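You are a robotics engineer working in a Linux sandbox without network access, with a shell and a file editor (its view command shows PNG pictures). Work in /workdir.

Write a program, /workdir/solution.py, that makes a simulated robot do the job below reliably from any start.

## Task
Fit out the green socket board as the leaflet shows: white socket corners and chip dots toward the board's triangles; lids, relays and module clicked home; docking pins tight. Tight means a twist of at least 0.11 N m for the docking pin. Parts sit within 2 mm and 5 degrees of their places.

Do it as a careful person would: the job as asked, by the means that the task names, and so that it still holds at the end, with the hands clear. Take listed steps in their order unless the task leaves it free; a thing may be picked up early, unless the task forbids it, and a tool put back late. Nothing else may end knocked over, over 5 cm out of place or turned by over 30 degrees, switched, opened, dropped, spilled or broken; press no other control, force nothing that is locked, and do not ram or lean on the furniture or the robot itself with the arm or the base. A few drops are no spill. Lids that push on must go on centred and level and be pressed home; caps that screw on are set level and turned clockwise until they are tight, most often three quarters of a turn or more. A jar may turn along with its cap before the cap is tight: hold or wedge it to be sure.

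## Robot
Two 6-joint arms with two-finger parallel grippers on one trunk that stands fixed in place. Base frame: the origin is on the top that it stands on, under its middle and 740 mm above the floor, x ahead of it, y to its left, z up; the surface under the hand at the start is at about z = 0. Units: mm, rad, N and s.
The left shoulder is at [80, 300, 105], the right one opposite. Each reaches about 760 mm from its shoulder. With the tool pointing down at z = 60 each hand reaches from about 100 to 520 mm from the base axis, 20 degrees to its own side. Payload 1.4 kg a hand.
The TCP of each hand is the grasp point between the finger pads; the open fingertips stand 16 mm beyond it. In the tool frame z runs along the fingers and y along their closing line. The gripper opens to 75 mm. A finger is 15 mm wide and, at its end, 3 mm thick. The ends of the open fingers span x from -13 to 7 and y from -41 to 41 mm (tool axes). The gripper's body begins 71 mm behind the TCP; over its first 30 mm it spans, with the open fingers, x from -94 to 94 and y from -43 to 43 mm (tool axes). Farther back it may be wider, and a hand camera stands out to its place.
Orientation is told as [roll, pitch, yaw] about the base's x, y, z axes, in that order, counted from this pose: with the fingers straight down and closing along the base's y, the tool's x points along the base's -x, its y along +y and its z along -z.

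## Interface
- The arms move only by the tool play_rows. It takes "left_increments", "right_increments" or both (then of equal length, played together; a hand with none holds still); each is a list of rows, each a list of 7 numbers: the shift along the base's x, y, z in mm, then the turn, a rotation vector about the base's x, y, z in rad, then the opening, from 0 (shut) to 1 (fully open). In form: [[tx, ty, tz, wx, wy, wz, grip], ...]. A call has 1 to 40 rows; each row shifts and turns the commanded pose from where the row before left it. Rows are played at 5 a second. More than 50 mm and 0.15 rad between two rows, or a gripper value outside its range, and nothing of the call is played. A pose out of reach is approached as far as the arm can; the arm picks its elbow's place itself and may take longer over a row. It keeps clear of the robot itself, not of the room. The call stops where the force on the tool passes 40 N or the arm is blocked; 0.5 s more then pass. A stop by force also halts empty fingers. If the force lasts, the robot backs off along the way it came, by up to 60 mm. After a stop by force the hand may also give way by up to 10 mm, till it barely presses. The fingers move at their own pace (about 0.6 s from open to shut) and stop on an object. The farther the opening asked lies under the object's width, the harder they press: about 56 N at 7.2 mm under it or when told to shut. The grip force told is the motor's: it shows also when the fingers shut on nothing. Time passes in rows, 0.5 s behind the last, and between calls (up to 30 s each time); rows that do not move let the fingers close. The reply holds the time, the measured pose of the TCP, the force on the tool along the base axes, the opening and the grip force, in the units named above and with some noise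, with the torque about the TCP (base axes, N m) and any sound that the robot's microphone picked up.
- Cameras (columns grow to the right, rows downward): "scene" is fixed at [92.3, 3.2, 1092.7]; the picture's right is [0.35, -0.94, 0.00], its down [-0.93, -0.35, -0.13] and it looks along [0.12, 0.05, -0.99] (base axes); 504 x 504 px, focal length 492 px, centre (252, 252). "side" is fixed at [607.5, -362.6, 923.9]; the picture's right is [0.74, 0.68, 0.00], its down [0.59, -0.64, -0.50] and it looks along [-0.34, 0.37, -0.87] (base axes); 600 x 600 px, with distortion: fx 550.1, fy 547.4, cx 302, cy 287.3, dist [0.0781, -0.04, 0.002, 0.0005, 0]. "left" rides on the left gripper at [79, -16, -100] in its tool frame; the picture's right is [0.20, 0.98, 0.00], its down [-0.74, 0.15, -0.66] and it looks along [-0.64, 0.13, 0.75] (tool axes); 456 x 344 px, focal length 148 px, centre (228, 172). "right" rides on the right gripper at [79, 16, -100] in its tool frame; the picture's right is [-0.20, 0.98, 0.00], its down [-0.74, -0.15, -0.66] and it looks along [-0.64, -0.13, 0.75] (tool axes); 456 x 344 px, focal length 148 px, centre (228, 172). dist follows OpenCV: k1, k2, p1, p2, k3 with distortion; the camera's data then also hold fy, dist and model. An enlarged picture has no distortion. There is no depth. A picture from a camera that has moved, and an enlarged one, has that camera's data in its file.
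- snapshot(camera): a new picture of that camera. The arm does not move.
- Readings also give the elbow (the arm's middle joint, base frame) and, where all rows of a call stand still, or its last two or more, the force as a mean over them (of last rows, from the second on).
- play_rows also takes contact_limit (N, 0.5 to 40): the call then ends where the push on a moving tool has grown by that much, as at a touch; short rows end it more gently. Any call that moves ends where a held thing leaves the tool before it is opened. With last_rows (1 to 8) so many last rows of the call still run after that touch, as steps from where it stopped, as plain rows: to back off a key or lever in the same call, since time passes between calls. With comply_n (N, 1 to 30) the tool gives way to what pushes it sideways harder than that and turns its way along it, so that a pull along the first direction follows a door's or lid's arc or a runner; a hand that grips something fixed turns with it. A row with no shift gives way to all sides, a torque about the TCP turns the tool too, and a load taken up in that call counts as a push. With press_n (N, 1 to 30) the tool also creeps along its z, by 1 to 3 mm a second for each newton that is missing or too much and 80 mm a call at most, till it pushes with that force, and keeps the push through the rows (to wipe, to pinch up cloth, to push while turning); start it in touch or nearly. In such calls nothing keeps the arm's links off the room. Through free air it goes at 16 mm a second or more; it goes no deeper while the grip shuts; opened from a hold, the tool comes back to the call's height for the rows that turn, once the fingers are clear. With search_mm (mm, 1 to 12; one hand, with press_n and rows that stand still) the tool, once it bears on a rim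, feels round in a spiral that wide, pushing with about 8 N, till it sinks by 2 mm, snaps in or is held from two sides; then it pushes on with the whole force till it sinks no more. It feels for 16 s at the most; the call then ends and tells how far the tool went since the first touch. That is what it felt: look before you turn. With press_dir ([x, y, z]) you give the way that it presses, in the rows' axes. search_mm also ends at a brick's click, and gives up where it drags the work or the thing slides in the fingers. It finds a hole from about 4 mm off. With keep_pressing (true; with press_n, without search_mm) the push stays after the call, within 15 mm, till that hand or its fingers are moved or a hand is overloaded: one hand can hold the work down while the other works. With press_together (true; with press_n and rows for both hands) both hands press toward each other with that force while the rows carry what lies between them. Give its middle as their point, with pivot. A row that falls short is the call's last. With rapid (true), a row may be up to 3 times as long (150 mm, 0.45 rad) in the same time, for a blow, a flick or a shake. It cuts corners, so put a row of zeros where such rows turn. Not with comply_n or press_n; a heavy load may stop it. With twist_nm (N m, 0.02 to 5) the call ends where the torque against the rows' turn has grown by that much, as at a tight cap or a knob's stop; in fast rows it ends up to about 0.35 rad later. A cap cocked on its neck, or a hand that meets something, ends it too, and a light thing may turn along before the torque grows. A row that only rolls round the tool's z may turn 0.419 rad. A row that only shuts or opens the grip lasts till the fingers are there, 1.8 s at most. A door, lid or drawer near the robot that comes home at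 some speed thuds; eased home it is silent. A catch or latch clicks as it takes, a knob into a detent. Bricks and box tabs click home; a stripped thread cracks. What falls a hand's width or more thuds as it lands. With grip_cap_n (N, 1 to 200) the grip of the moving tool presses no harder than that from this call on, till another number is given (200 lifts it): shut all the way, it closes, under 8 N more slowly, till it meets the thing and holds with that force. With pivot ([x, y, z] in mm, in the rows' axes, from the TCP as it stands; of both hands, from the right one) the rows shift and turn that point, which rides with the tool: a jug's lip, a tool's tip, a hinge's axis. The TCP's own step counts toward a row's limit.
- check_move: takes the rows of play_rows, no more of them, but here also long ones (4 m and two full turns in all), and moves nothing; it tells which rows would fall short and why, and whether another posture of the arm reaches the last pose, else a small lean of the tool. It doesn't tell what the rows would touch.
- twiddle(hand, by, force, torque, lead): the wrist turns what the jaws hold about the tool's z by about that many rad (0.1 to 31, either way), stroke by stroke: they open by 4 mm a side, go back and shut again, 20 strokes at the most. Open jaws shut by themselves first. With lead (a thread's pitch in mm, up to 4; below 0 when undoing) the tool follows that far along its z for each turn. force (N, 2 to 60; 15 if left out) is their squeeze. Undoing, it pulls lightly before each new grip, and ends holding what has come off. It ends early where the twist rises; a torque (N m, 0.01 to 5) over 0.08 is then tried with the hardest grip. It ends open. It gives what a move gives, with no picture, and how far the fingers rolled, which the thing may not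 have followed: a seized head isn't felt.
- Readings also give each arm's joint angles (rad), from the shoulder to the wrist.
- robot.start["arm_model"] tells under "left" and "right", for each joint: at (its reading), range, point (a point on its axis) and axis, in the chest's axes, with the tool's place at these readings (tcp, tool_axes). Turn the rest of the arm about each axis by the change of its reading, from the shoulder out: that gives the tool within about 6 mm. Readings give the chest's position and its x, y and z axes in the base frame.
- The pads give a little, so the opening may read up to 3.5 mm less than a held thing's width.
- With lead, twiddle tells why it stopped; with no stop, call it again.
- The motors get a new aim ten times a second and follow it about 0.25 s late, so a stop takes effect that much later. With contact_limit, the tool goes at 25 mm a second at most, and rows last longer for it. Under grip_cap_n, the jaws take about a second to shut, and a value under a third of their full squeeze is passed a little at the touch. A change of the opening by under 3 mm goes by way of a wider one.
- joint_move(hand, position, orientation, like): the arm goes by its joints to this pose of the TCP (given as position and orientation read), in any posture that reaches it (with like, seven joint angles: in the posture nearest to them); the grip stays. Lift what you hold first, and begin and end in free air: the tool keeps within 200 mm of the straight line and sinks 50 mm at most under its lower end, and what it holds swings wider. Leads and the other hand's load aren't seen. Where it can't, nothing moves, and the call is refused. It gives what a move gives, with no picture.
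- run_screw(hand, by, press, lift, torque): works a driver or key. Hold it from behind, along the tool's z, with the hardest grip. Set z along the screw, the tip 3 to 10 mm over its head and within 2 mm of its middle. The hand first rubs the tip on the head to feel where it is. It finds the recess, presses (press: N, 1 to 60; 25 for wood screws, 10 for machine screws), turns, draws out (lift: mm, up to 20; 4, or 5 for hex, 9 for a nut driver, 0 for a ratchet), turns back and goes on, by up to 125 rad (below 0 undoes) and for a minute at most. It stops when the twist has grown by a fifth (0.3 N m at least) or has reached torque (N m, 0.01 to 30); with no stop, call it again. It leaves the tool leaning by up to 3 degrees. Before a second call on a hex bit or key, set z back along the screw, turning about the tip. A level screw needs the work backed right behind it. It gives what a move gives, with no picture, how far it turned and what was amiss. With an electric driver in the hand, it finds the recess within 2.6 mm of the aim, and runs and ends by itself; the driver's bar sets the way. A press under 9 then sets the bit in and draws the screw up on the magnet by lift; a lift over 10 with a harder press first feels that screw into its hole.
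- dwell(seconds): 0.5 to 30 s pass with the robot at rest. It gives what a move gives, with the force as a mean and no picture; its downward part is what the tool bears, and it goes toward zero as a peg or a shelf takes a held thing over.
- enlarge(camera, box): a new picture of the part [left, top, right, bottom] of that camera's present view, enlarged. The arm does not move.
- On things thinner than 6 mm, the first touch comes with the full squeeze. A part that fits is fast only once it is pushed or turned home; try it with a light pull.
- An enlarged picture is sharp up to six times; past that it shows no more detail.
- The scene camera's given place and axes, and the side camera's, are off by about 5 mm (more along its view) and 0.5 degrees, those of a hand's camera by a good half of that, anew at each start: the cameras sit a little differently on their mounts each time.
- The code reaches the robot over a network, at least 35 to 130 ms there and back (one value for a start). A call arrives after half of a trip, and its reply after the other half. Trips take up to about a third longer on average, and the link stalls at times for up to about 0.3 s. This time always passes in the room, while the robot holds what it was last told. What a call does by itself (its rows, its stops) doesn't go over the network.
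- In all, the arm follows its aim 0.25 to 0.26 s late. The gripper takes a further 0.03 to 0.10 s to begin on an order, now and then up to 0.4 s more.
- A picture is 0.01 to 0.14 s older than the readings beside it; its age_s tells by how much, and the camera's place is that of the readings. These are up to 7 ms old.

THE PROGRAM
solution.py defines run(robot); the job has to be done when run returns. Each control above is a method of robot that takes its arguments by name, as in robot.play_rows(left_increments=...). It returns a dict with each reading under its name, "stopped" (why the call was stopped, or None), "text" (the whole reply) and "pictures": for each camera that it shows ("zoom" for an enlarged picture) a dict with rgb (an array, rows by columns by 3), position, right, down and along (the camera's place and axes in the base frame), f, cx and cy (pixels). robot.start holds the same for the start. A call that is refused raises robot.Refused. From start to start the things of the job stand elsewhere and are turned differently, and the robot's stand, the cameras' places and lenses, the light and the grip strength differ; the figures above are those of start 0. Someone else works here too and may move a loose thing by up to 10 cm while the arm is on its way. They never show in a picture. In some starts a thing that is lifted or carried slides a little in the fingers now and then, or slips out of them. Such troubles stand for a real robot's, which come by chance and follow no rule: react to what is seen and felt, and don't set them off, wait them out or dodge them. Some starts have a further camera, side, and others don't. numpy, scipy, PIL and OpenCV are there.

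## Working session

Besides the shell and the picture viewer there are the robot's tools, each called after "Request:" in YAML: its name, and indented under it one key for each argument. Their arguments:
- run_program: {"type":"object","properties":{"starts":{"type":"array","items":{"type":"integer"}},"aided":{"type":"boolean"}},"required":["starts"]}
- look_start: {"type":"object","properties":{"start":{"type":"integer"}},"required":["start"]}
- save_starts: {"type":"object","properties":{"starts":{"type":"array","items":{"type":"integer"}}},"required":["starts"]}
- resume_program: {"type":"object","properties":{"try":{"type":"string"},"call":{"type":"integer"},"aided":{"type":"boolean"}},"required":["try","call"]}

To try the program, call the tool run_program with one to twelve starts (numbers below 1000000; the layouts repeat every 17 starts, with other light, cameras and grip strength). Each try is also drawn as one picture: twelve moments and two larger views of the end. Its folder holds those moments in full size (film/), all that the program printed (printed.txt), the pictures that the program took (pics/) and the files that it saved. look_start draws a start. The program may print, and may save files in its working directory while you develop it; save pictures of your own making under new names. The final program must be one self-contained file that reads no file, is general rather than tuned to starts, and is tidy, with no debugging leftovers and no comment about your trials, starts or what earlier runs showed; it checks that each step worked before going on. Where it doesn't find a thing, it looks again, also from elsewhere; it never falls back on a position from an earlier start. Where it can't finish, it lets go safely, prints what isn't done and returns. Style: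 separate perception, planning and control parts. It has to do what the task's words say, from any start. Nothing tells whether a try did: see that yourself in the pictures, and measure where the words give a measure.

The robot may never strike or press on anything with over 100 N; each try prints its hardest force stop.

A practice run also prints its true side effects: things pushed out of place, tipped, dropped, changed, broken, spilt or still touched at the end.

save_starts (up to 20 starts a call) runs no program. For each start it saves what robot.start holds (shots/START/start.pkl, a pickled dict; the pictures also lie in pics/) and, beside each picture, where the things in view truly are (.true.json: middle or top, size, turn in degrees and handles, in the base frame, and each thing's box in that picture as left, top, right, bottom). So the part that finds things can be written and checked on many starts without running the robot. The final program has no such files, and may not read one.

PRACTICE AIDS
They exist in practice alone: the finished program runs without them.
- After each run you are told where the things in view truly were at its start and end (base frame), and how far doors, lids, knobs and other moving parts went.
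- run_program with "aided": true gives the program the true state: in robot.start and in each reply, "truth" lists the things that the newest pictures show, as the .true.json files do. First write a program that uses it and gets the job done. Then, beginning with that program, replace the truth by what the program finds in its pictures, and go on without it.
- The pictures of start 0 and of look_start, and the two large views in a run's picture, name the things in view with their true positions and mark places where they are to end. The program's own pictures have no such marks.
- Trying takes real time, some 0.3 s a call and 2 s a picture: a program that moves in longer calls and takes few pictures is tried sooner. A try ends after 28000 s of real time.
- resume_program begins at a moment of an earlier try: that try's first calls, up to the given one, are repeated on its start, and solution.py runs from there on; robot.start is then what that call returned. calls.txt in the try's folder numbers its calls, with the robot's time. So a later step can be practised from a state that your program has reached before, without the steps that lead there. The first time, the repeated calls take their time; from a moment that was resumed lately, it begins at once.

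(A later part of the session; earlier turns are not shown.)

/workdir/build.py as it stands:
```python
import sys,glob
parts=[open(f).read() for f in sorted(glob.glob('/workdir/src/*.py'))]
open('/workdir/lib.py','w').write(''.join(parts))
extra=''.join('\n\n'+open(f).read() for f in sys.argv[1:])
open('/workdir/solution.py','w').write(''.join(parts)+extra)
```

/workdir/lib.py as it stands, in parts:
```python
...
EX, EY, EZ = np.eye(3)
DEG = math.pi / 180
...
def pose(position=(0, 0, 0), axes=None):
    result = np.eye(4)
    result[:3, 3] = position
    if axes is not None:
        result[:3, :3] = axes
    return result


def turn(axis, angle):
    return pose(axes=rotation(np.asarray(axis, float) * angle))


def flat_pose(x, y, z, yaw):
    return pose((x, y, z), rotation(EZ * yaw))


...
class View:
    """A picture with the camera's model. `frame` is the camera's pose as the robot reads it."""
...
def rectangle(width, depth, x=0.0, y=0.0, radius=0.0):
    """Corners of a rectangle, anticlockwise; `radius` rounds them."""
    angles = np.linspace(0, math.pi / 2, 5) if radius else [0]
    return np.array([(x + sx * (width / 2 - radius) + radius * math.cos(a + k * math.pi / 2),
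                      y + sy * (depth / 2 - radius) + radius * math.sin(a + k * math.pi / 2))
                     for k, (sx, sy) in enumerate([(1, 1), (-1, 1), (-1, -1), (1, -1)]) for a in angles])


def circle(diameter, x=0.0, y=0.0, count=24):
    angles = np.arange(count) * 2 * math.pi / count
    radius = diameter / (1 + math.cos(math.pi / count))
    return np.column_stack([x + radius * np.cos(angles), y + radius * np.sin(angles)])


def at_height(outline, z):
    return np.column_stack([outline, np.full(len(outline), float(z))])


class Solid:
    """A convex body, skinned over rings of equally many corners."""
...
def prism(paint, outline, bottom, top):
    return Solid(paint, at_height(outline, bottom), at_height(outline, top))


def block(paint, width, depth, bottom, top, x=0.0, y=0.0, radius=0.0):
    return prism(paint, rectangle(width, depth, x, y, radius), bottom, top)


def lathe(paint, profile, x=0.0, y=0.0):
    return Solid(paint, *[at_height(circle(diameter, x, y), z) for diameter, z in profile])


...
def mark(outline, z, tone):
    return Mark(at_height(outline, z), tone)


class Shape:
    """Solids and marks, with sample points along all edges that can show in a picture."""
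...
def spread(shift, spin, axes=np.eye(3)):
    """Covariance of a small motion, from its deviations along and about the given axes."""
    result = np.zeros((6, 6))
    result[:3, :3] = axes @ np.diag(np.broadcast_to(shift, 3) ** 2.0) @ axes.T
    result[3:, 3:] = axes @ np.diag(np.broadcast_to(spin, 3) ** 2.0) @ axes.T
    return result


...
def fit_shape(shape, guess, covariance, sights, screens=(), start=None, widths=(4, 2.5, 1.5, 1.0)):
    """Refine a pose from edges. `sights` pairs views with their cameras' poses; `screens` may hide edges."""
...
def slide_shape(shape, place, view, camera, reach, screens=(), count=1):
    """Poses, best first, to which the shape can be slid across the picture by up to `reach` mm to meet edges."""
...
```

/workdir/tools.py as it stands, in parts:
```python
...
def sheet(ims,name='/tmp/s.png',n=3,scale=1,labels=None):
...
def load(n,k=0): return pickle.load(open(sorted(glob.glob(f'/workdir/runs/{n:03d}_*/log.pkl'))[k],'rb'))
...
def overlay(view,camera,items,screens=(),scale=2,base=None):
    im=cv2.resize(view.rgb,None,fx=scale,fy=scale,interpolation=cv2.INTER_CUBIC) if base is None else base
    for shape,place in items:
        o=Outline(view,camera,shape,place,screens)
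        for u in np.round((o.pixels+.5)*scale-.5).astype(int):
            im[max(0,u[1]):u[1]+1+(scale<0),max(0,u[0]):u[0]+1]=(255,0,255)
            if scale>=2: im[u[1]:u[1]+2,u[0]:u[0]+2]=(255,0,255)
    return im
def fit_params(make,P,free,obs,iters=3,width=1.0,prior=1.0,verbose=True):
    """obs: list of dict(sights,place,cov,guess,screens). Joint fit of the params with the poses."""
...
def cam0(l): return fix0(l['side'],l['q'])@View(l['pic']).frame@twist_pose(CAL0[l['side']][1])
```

View /tmp/s.png

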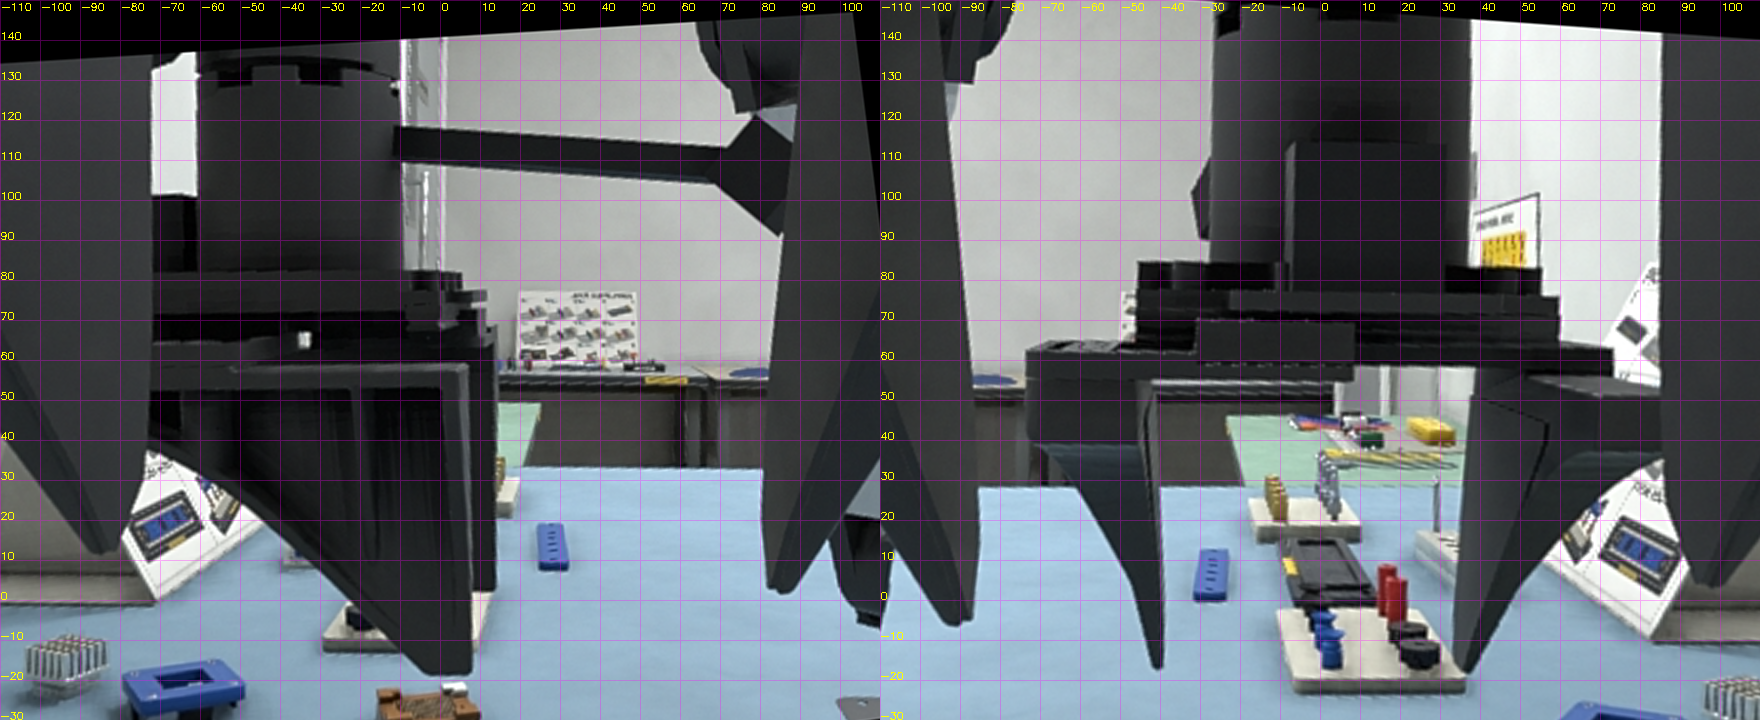

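View /tmp/a.png

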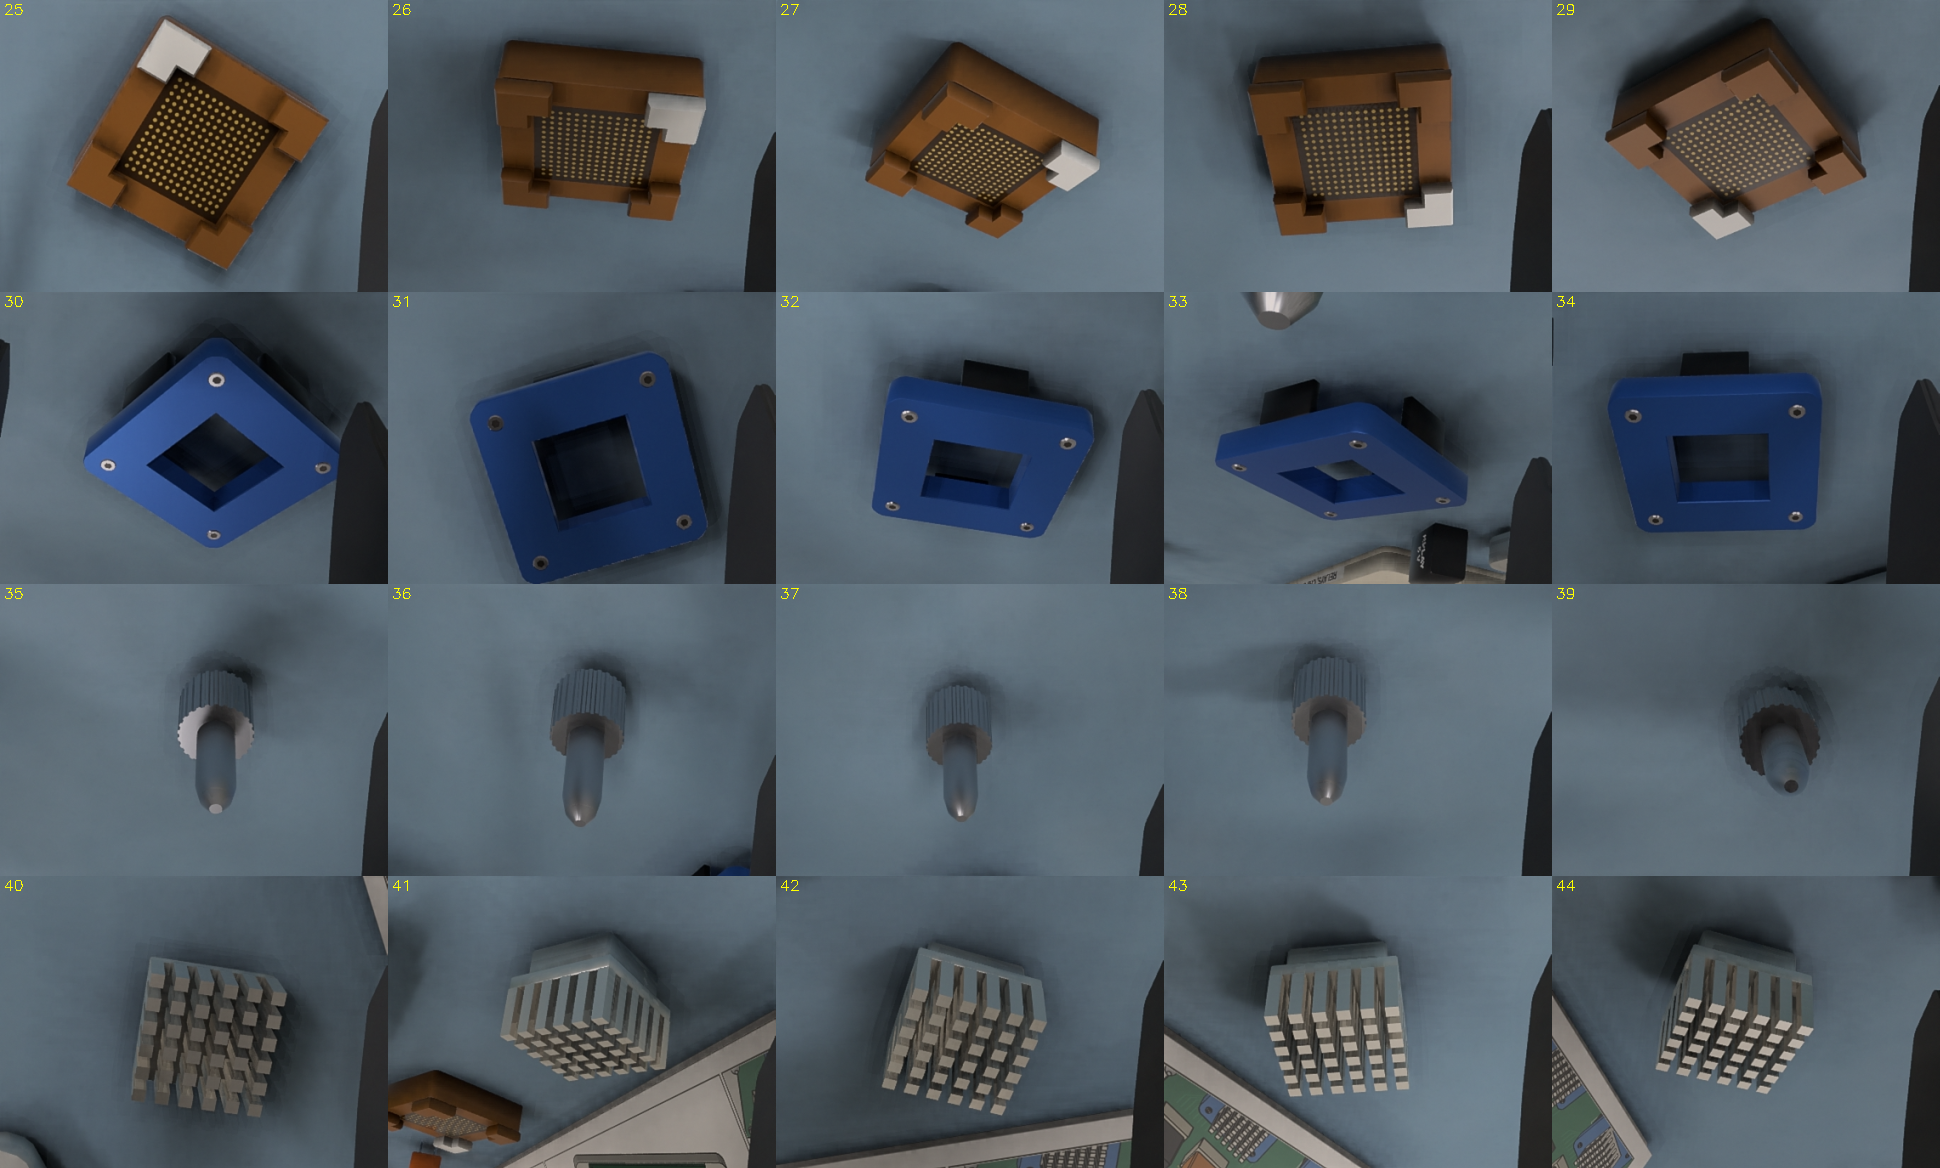

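View /tmp/b.png

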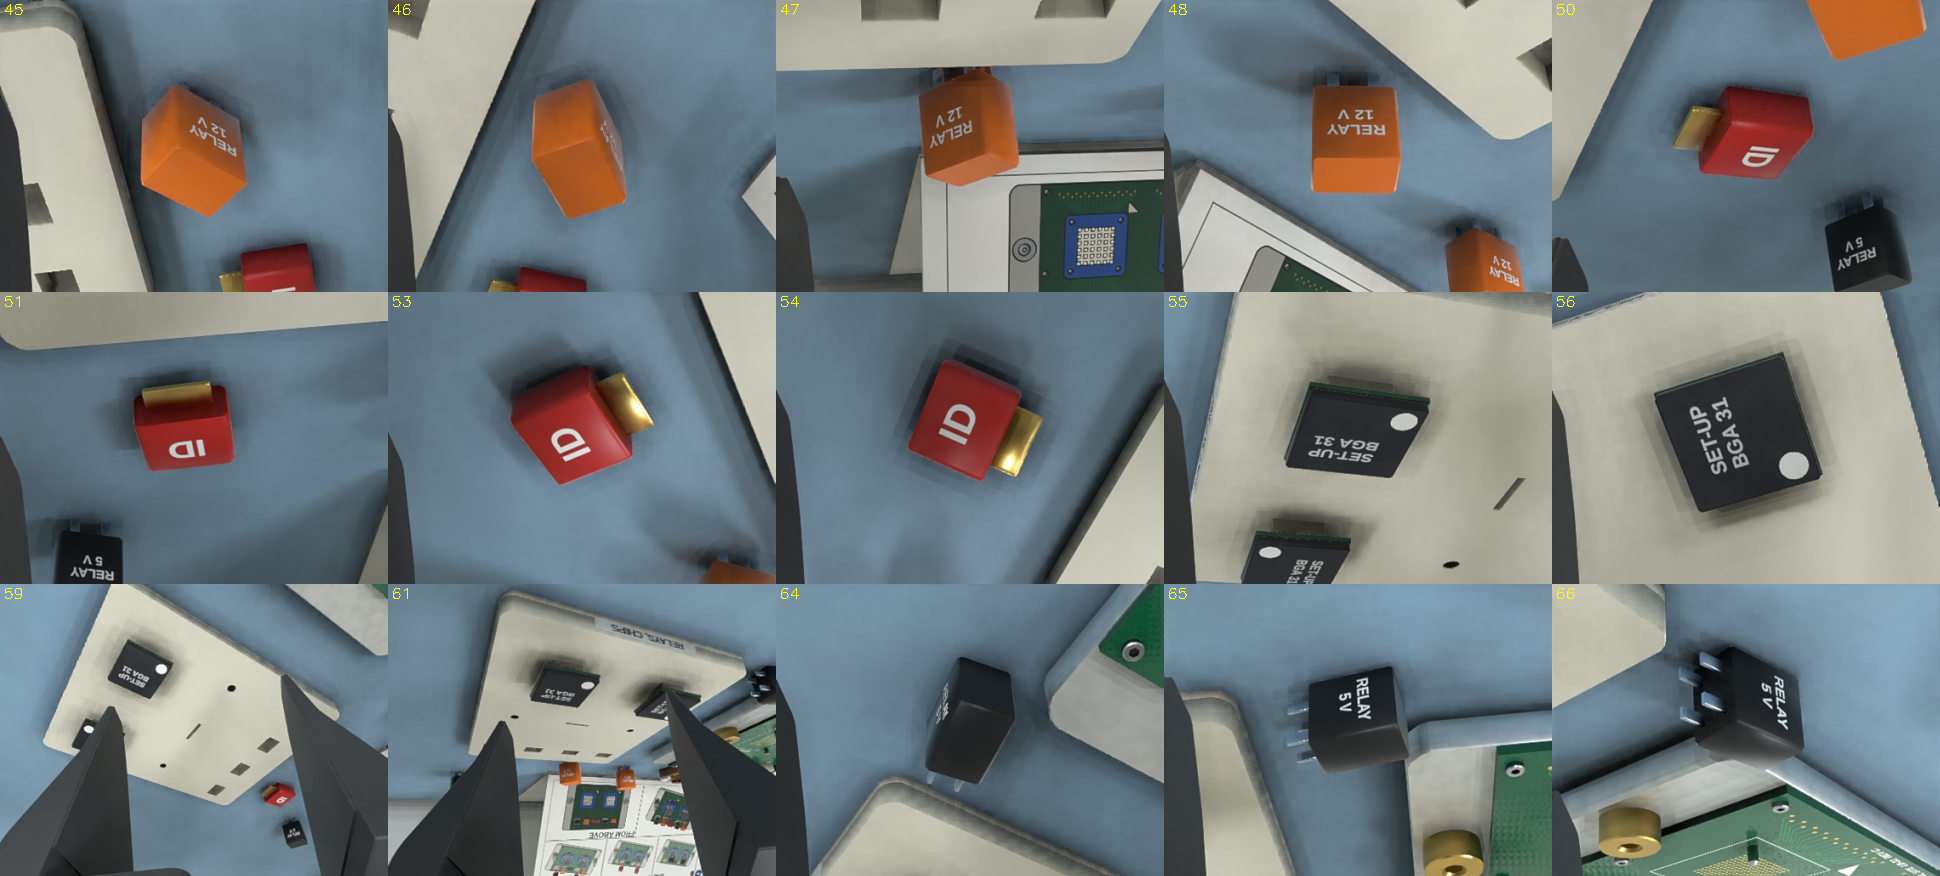

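```bash
cd /workdir; cat > exp/m_parts.py <<'EOF'
from tools import *
import sys
G=lambda p:type('G',(),p)
Q=[(1,1),(-1,1),(-1,-1),(1,-1)]
def socket(p):
    g=G(p); S=[block('brown',g.W,g.W,g.z0,g.zb,radius=g.R)]
    for a,b in Q:
        c='white' if a<0 and b<0 else 'brown'; w=g.po-g.pi; t=g.po-g.pk; 
        S+=[block(c,w,t,g.zb,g.H,a*(g.po+g.pi)/2,b*(g.po+g.pk)/2),block(c,t,g.pk-g.pi,g.zb,g.H,a*(g.po+g.pk)/2,b*(g.pk+g.pi)/2)]
    return Shape(S,[mark(rectangle(g.pad,g.pad),g.zb,-1)])
def lid(p):
    g=G(p); h=g.W/2;w=g.win/2
    S=[block('blue',g.W,g.W,g.zb,g.H,radius=g.R)]
    for a,b in((1,0),(-1,0),(0,1),(0,-1)):
        S.append(block('black',g.lt if a else g.lw,g.lt if b else g.lw,g.z0,g.zb,a*(g.lo-g.lt/2),b*(g.lo-g.lt/2)))
    return Shape(S,[mark(rectangle(g.win,g.win),g.H,0)]+[mark(circle(g.sd,a*g.s,b*g.s,12),g.H+g.sz,0) for a,b in Q])
def sink(p):
    g=G(p); S=[block('metal',g.bw,g.bw,g.z0,g.z1),block('metal',g.W,g.W,g.z1,g.z2)]
    xs=np.linspace(-1,1,6)*(g.W-g.f)/2
    return Shape(S+[block('metal',g.f,g.f,g.z2,g.H,x,y) for x in xs for y in xs])
def pin(p):
    g=G(p)
    return Shape([lathe('steel',[(g.d0,0),(g.d0,g.z1)]),lathe('steel',[(g.D,g.z1),(g.D,g.z2)]),lathe('steel',[(g.d,g.z2),(g.d,g.z3),(g.d4,g.z4),(g.d5,g.H)])])
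def relay(p):
    g=G(p)
    return Shape([block('orange',g.W,g.D,g.z1,g.H,radius=g.R)]+[block('steel',g.bw,g.bt,g.z0,g.z1,a*g.bx,b*g.by) for a,b in Q])
def module(p):
    g=G(p)
    return Shape([block('red',g.W,g.D,g.z1,g.H,radius=g.R),block('brass',g.bw,g.bt,g.z0,g.z1)])
def chip(p):
    g=G(p)
    return Shape([block('green',g.W,g.W,g.z0,g.z1),block('black',g.w,g.w,g.z1,g.H)],[mark(circle(g.d,-g.c,-g.c),g.H,1)])
def tray(p):
    g=G(p)
    return Shape([block('cream',g.W,g.D,g.z0,g.H,radius=g.R)],[mark(rectangle(g.pw,g.pd,x*g.pp,g.py),g.H,-1) for x in(-1.5,-.5,.5,1.5)]+[mark(rectangle(g.sw,g.sd,0,g.sy),g.H,-1)]+[mark(circle(g.hd,x*g.hx,g.hy),g.H,-1) for x in(-1,1)],2)
def lying(c,yaw,axis,h,sg=1): return flat_pose(*c,yaw*DEG)@turn(axis,sg*90*DEG)@pose((0,0,-h/2))
J={'socket':(socket,dict(W=48,z0=0,zb=12,R=3,po=23.8,pi=10,pk=16,H=17,pad=30),['W','H'],[flat_pose(321,342,0,(-106+90*k)*DEG) for k in range(4)]),
'lid':(lid,dict(W=55,zb=11,H=18,R=5,win=25,lt=2.5,lw=19,lo=27,z0=0,sd=4.5,s=20.5,sz=0),['W','H'],[flat_pose(200,9,0,153*DEG)]),
'sink':(sink,dict(W=32,bw=24,z0=0,z1=9,z2=12,H=27,f=3.2),['W','H'],[flat_pose(498,192,0,-33*DEG)]),
'pin':(pin,dict(d0=6,z1=10,D=19.6,z2=24,d=10,z3=42,d4=8,z4=47,d5=3.4,H=52),['H','z4','D'],[flat_pose(141,128,0,0)]),
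'relay':(relay,dict(W=22,D=16,z1=7,H=31,R=1.5,bw=3.2,bt=.9,z0=0,bx=5.5,by=4),['W','H'],[flat_pose(483,-130,0,135*DEG)]),
'black':(relay,dict(W=22,D=16,z1=7,H=31,R=1.5,bw=3.2,bt=.9,z0=0,bx=5.5,by=4),['W','H'],[lying((277,-61,11),100+k,EY,31,s) for s in(1,-1) for k in(0,90)]),
'module':(module,dict(W=26,D=12,z1=8,H=30,R=2,bw=18,bt=1.6,z0=0),['W','H'],[lying((498,-205,6),94+k,EX,30,s) for s in(1,-1) for k in(0,180)]),
'chip':(chip,dict(W=31,z0=0,z1=1.2,w=30,H=4,d=7,c=9.5),['W','H'],[flat_pose(305,-132,21,90*k*DEG) for k in range(4)]),
'tray':(tray,dict(W=152,D=190,z0=0,H=13,R=9,pw=16,pd=12,pp=36,py=68,sw=19,sd=2.4,sy=0,hd=6.5,hx=48,hy=0),['W','z0'],[flat_pose(365,-168,0,-90*DEG)])}
if __name__=='__main__':
  L=load(5); ims=[]
  for name in sys.argv[1:] or J:
    make,P,fixed,places=J[name]; S=make(P); obs=[]
    for l in L:
        if l['tag']!=name: continue
        v=View(l['pic']); c=cam0(l); cov=spread(4,np.array([.5,.5,2])*DEG)
        fs=[(fit_shape(S,p,cov,[(v,c)],widths=(6,4,2.5,1.5)),p) for g in places for _,p in slide_shape(S,g,v,c,8,count=2)]
        f,p=max(fs,key=lambda f:f[0].support); obs.append(dict(sights=[(v,c)],place=f.pose,guess=p,cov=cov))
    free=[k for k in P if k not in fixed]
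    P=fit_params(make,P,free,obs,4,3,verbose=False); print(name,end=' '); P=fit_params(make,P,free,obs,4,1.2); S=make(P)
    print('   ',[(o['place'][:3,3].round(1).tolist(),round(float(o['support']),2)) for o in obs])
    ims+=[overlay(*o['sights'][0],[(S,o['place'])],scale=1) for o in (obs[1],obs[3])]
  sheet(ims,n=4)
EOF
./py exp/m_parts.py
```

```text
socket support 0.69 z0=0.61(0.08) zb=12.67(0.04) R=2.08(0.18) po=23.85(0.03) pi=11.36(0.03) pk=16.23(0.04) pad=31.15(0.06)
    [([317.3, 344.6, -3.8], 0.66), ([319.6, 345.7, -4.0], 0.72), ([321.1, 347.1, -2.1], 0.72), ([316.6, 346.6, -3.7], 0.69), ([316.4, 345.3, -3.7], 0.64)]
lid support 0.77 zb=10.04(0.05) R=4.69(0.14) win=27.07(0.06) lt=2.29(0.15) lw=17.81(0.12) lo=27.41(0.07) z0=0.07(0.10) sd=4.38(0.07) s=21.19(0.04) sz=0.26(0.05)
    [([197.9, 6.2, -0.8], 0.8), ([198.0, 6.8, -0.8], 0.72), ([199.4, 5.0, -0.7], 0.79), ([200.6, 4.6, 1.5], 0.79), ([200.9, 5.6, -1.1], 0.76)]
sink support 0.78 bw=25.48(0.16) z0=0.33(0.12) z1=9.73(0.07) z2=13.26(0.08) f=3.24(0.02)
    [([496.7, 194.0, -3.8], 0.77), ([497.7, 196.2, -4.7], 0.8), ([497.5, 194.9, -4.8], 0.76), ([497.0, 194.1, -3.7], 0.77), ([496.9, 194.5, -4.0], 0.78)]
pin support 0.70 d0=2.91(0.65) z1=8.86(0.21) z2=24.39(0.13) d=9.85(0.05) z3=43.13(0.54) d4=8.73(0.12) d5=3.02(0.09)
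    [([139.6, 124.6, 2.3], 0.73), ([140.4, 125.9, 2.5], 0.73), ([139.3, 124.5, 3.8], 0.67), ([138.8, 124.8, 1.8], 0.68), ([137.6, 123.6, 2.3], 0.67)]
relay support 0.74 D=15.65(0.06) z1=6.76(0.13) R=0.66(0.12) bw=3.13(0.12) bt=0.83(0.20) z0=-0.65(0.20) bx=5.46(0.06) by=4.43(0.10)
    [([483.2, -131.9, -7.8], 0.75), ([485.5, -130.5, -8.0], 0.72), ([488.5, -126.6, -7.7], 0.7), ([485.5, -125.6, -7.5], 0.76), ([483.3, -126.4, -8.5], 0.77)]
black support 0.75 D=15.51(0.11) z1=6.55(0.18) R=0.63(0.17) bw=2.90(0.09) bt=1.23(0.06) z0=-0.66(0.22) bx=5.71(0.05) by=4.11(0.04)
    [([281.2, -80.9, 2.7], 0.72), ([285.1, -78.2, 3.8], 0.77), ([283.4, -72.8, 2.2], 0.71), ([280.2, -78.1, 5.1], 0.78)]
module support 0.76 D=11.92(0.10) z1=7.89(0.11) R=1.77(0.17) bw=18.57(0.12) bt=0.80(0.09) z0=-0.20(0.15)
    [([488.2, -210.4, 0.3], 0.72), ([524.9, -203.7, -1.6], 0.8), ([487.6, -203.0, -2.6], 0.71), ([485.3, -200.5, -2.5], 0.76), ([483.7, -203.6, 0.1], 0.82)]
chip support 0.77 z0=-0.43(0.08) z1=0.67(0.06) w=30.97(0.07) d=7.03(0.10) c=10.31(0.06)
    [([306.6, -137.3, 15.5], 0.82), ([304.0, -134.0, 15.0], 0.82), ([306.5, -130.3, 13.4], 0.69), ([305.1, -132.3, 14.1], 0.77)]
tray support 0.77 D=189.67(0.32) H=10.64(0.14) R=6.50(0.32) pw=16.22(0.29) pd=11.40(0.24) pp=37.96(0.14) py=67.88(0.18) sw=19.25(0.73) sd=2.38(0.35) sy=4.00(0.21) hd=5.17(0.36) hx=49.98(0.26) hy=3.94(0.28)
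    [([366.2, -170.1, -2.7], 0.78), ([365.8, -168.6, -4.1], 0.81), ([365.8, -168.5, -5.5], 0.76), ([364.8, -168.6, -3.9], 0.69), ([365.2, -168.0, -2.8], 0.8)]
```

View /tmp/s.png

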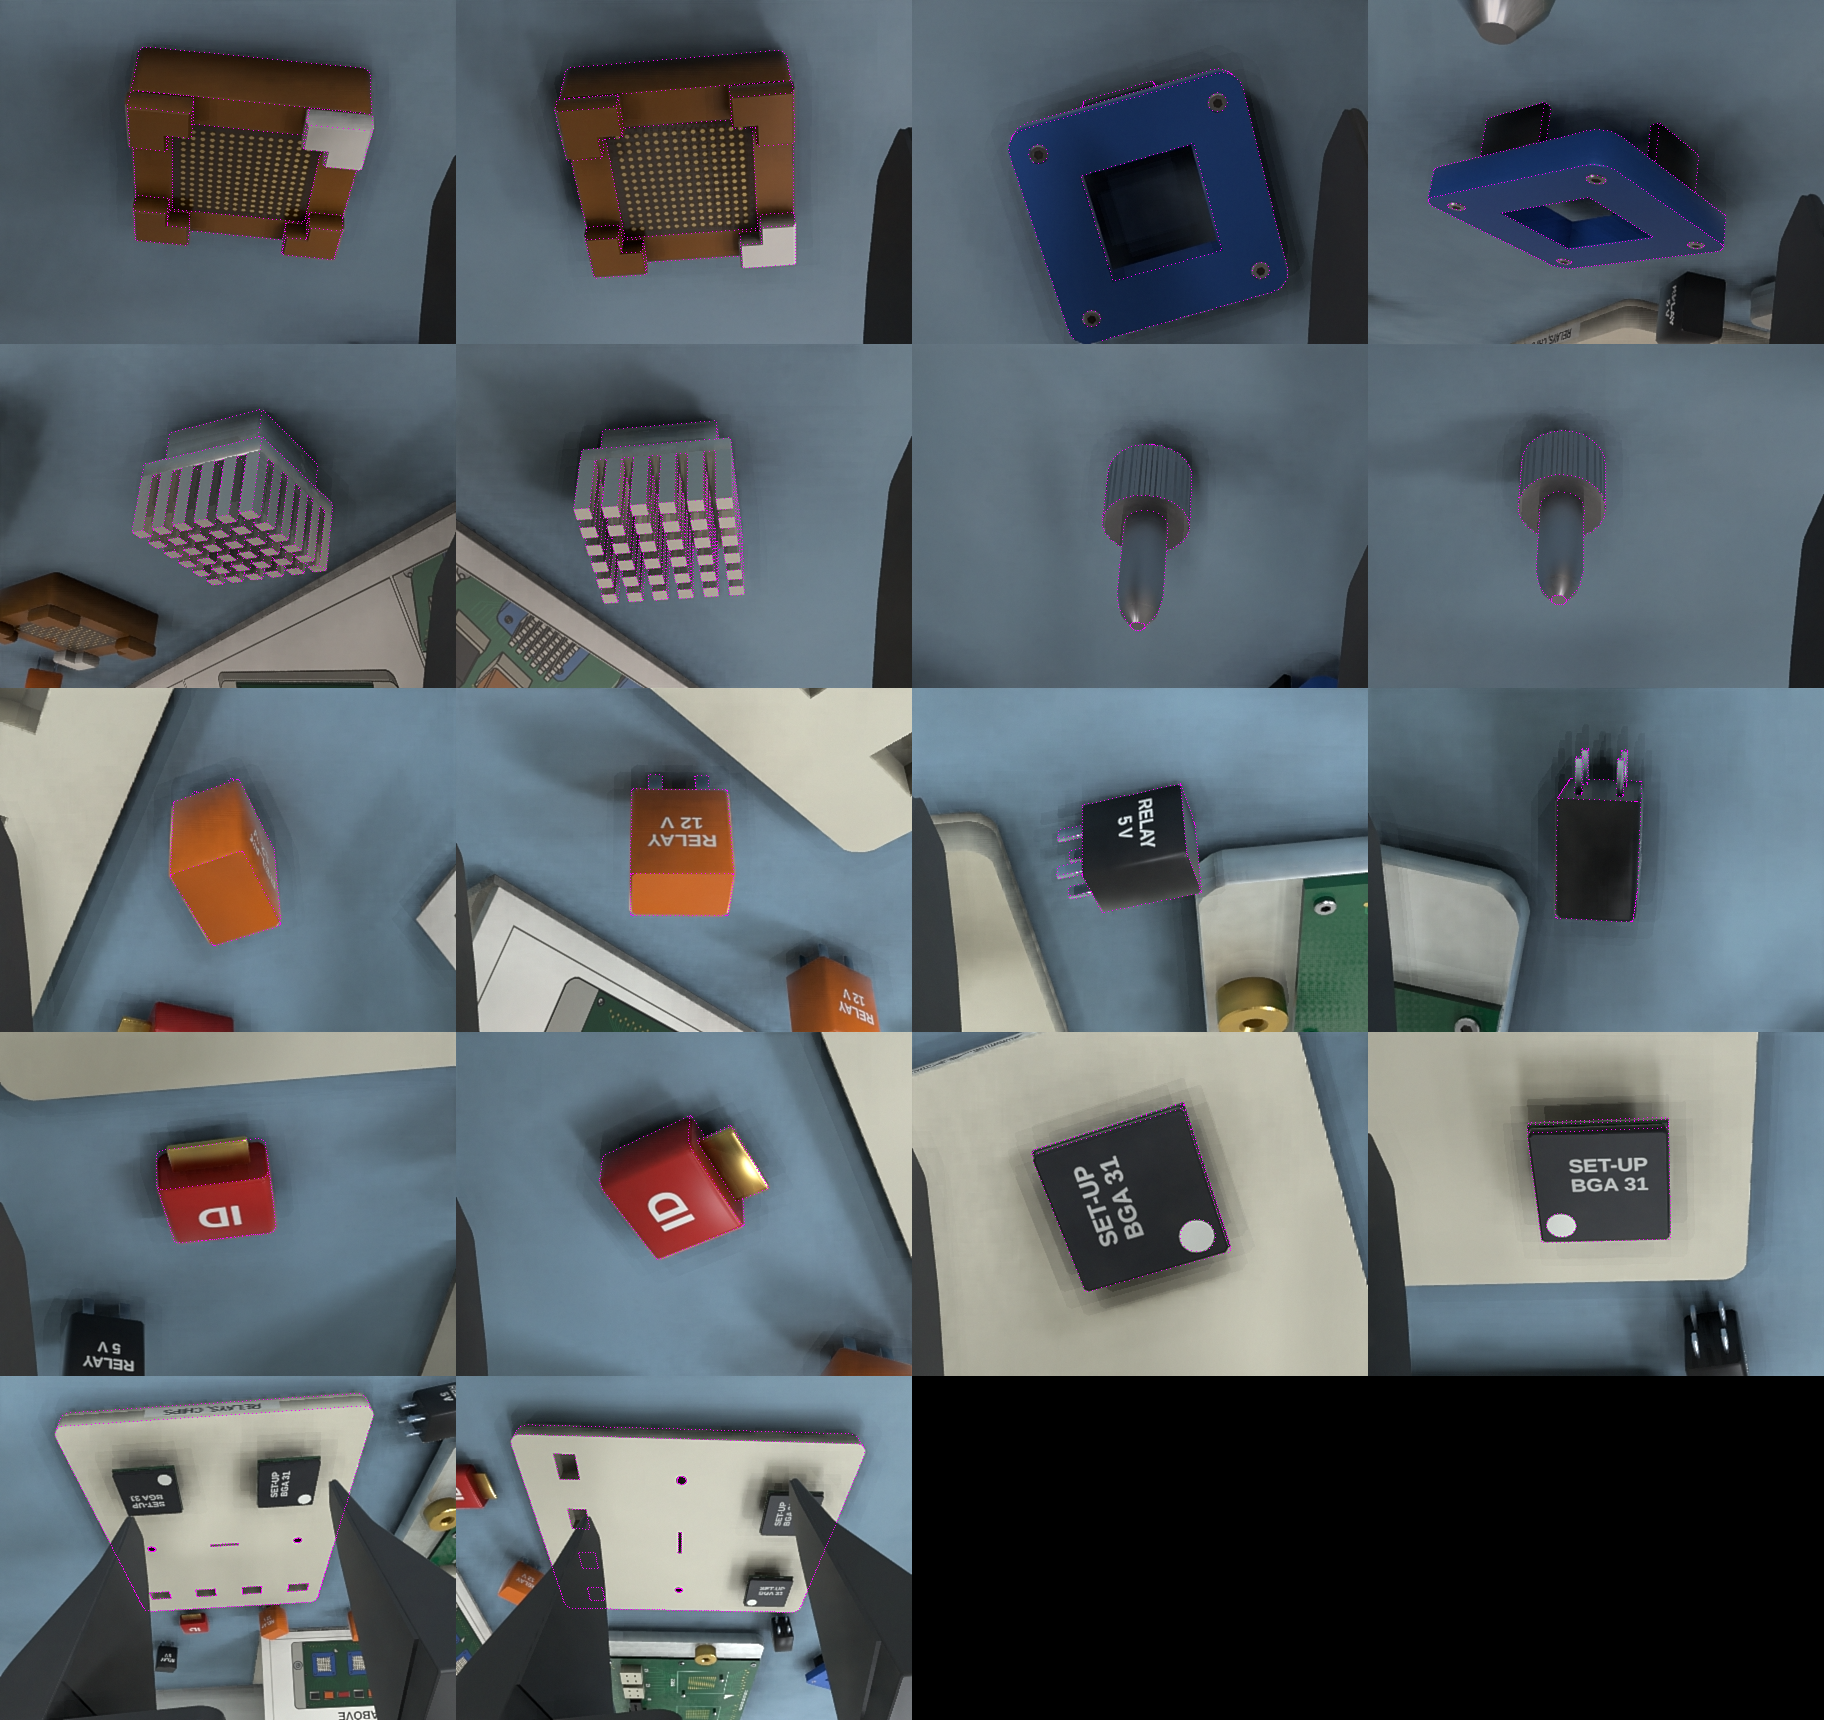

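```bash
cd /workdir
python3 - <<'EOF'
s=open('/workdir/src/25_shapes.py').read()
s=s.replace('''def block(paint, width, depth, bottom, top, x=0.0, y=0.0, radius=0.0):
    return prism(paint, rectangle(width, depth, x, y, radius), bottom, top)
''','''def block(paint, width, depth, bottom, top, x=0.0, y=0.0, radius=0.0, bevel=0.0):
    outline = rectangle(width, depth, x, y, radius)
    if not bevel:
        return prism(paint, outline, bottom, top)
    inner = rectangle(width - 2 * bevel, depth - 2 * bevel, x, y, radius and max(radius - bevel, 0.1))
    return Solid(paint, at_height(inner, bottom), at_height(outline, bottom + bevel),
                 at_height(outline, top - bevel), at_height(inner, top))
''')
open('/workdir/src/25_shapes.py','w').write(s)
EOF
python3 build.py; ./py - <<'EOF'
from tools import *
L=load(5)
def crop(i,x,y,w=130,h=110): return cv2.resize(np.clip(L[i]['pic']['rgb'][y:y+h,x:x+w]*1.5,0,255).astype(np.uint8),None,fx=3.5,fy=3.5,interpolation=cv2.INTER_CUBIC)
sheet([crop(48,165,75),crop(48,165,130),crop(65,130,90),crop(51,150,95),crop(55,190,90),crop(26,260,60),crop(33,100,90),crop(41,170,55)],n=4)
EOF
```

```text
(no output)
```

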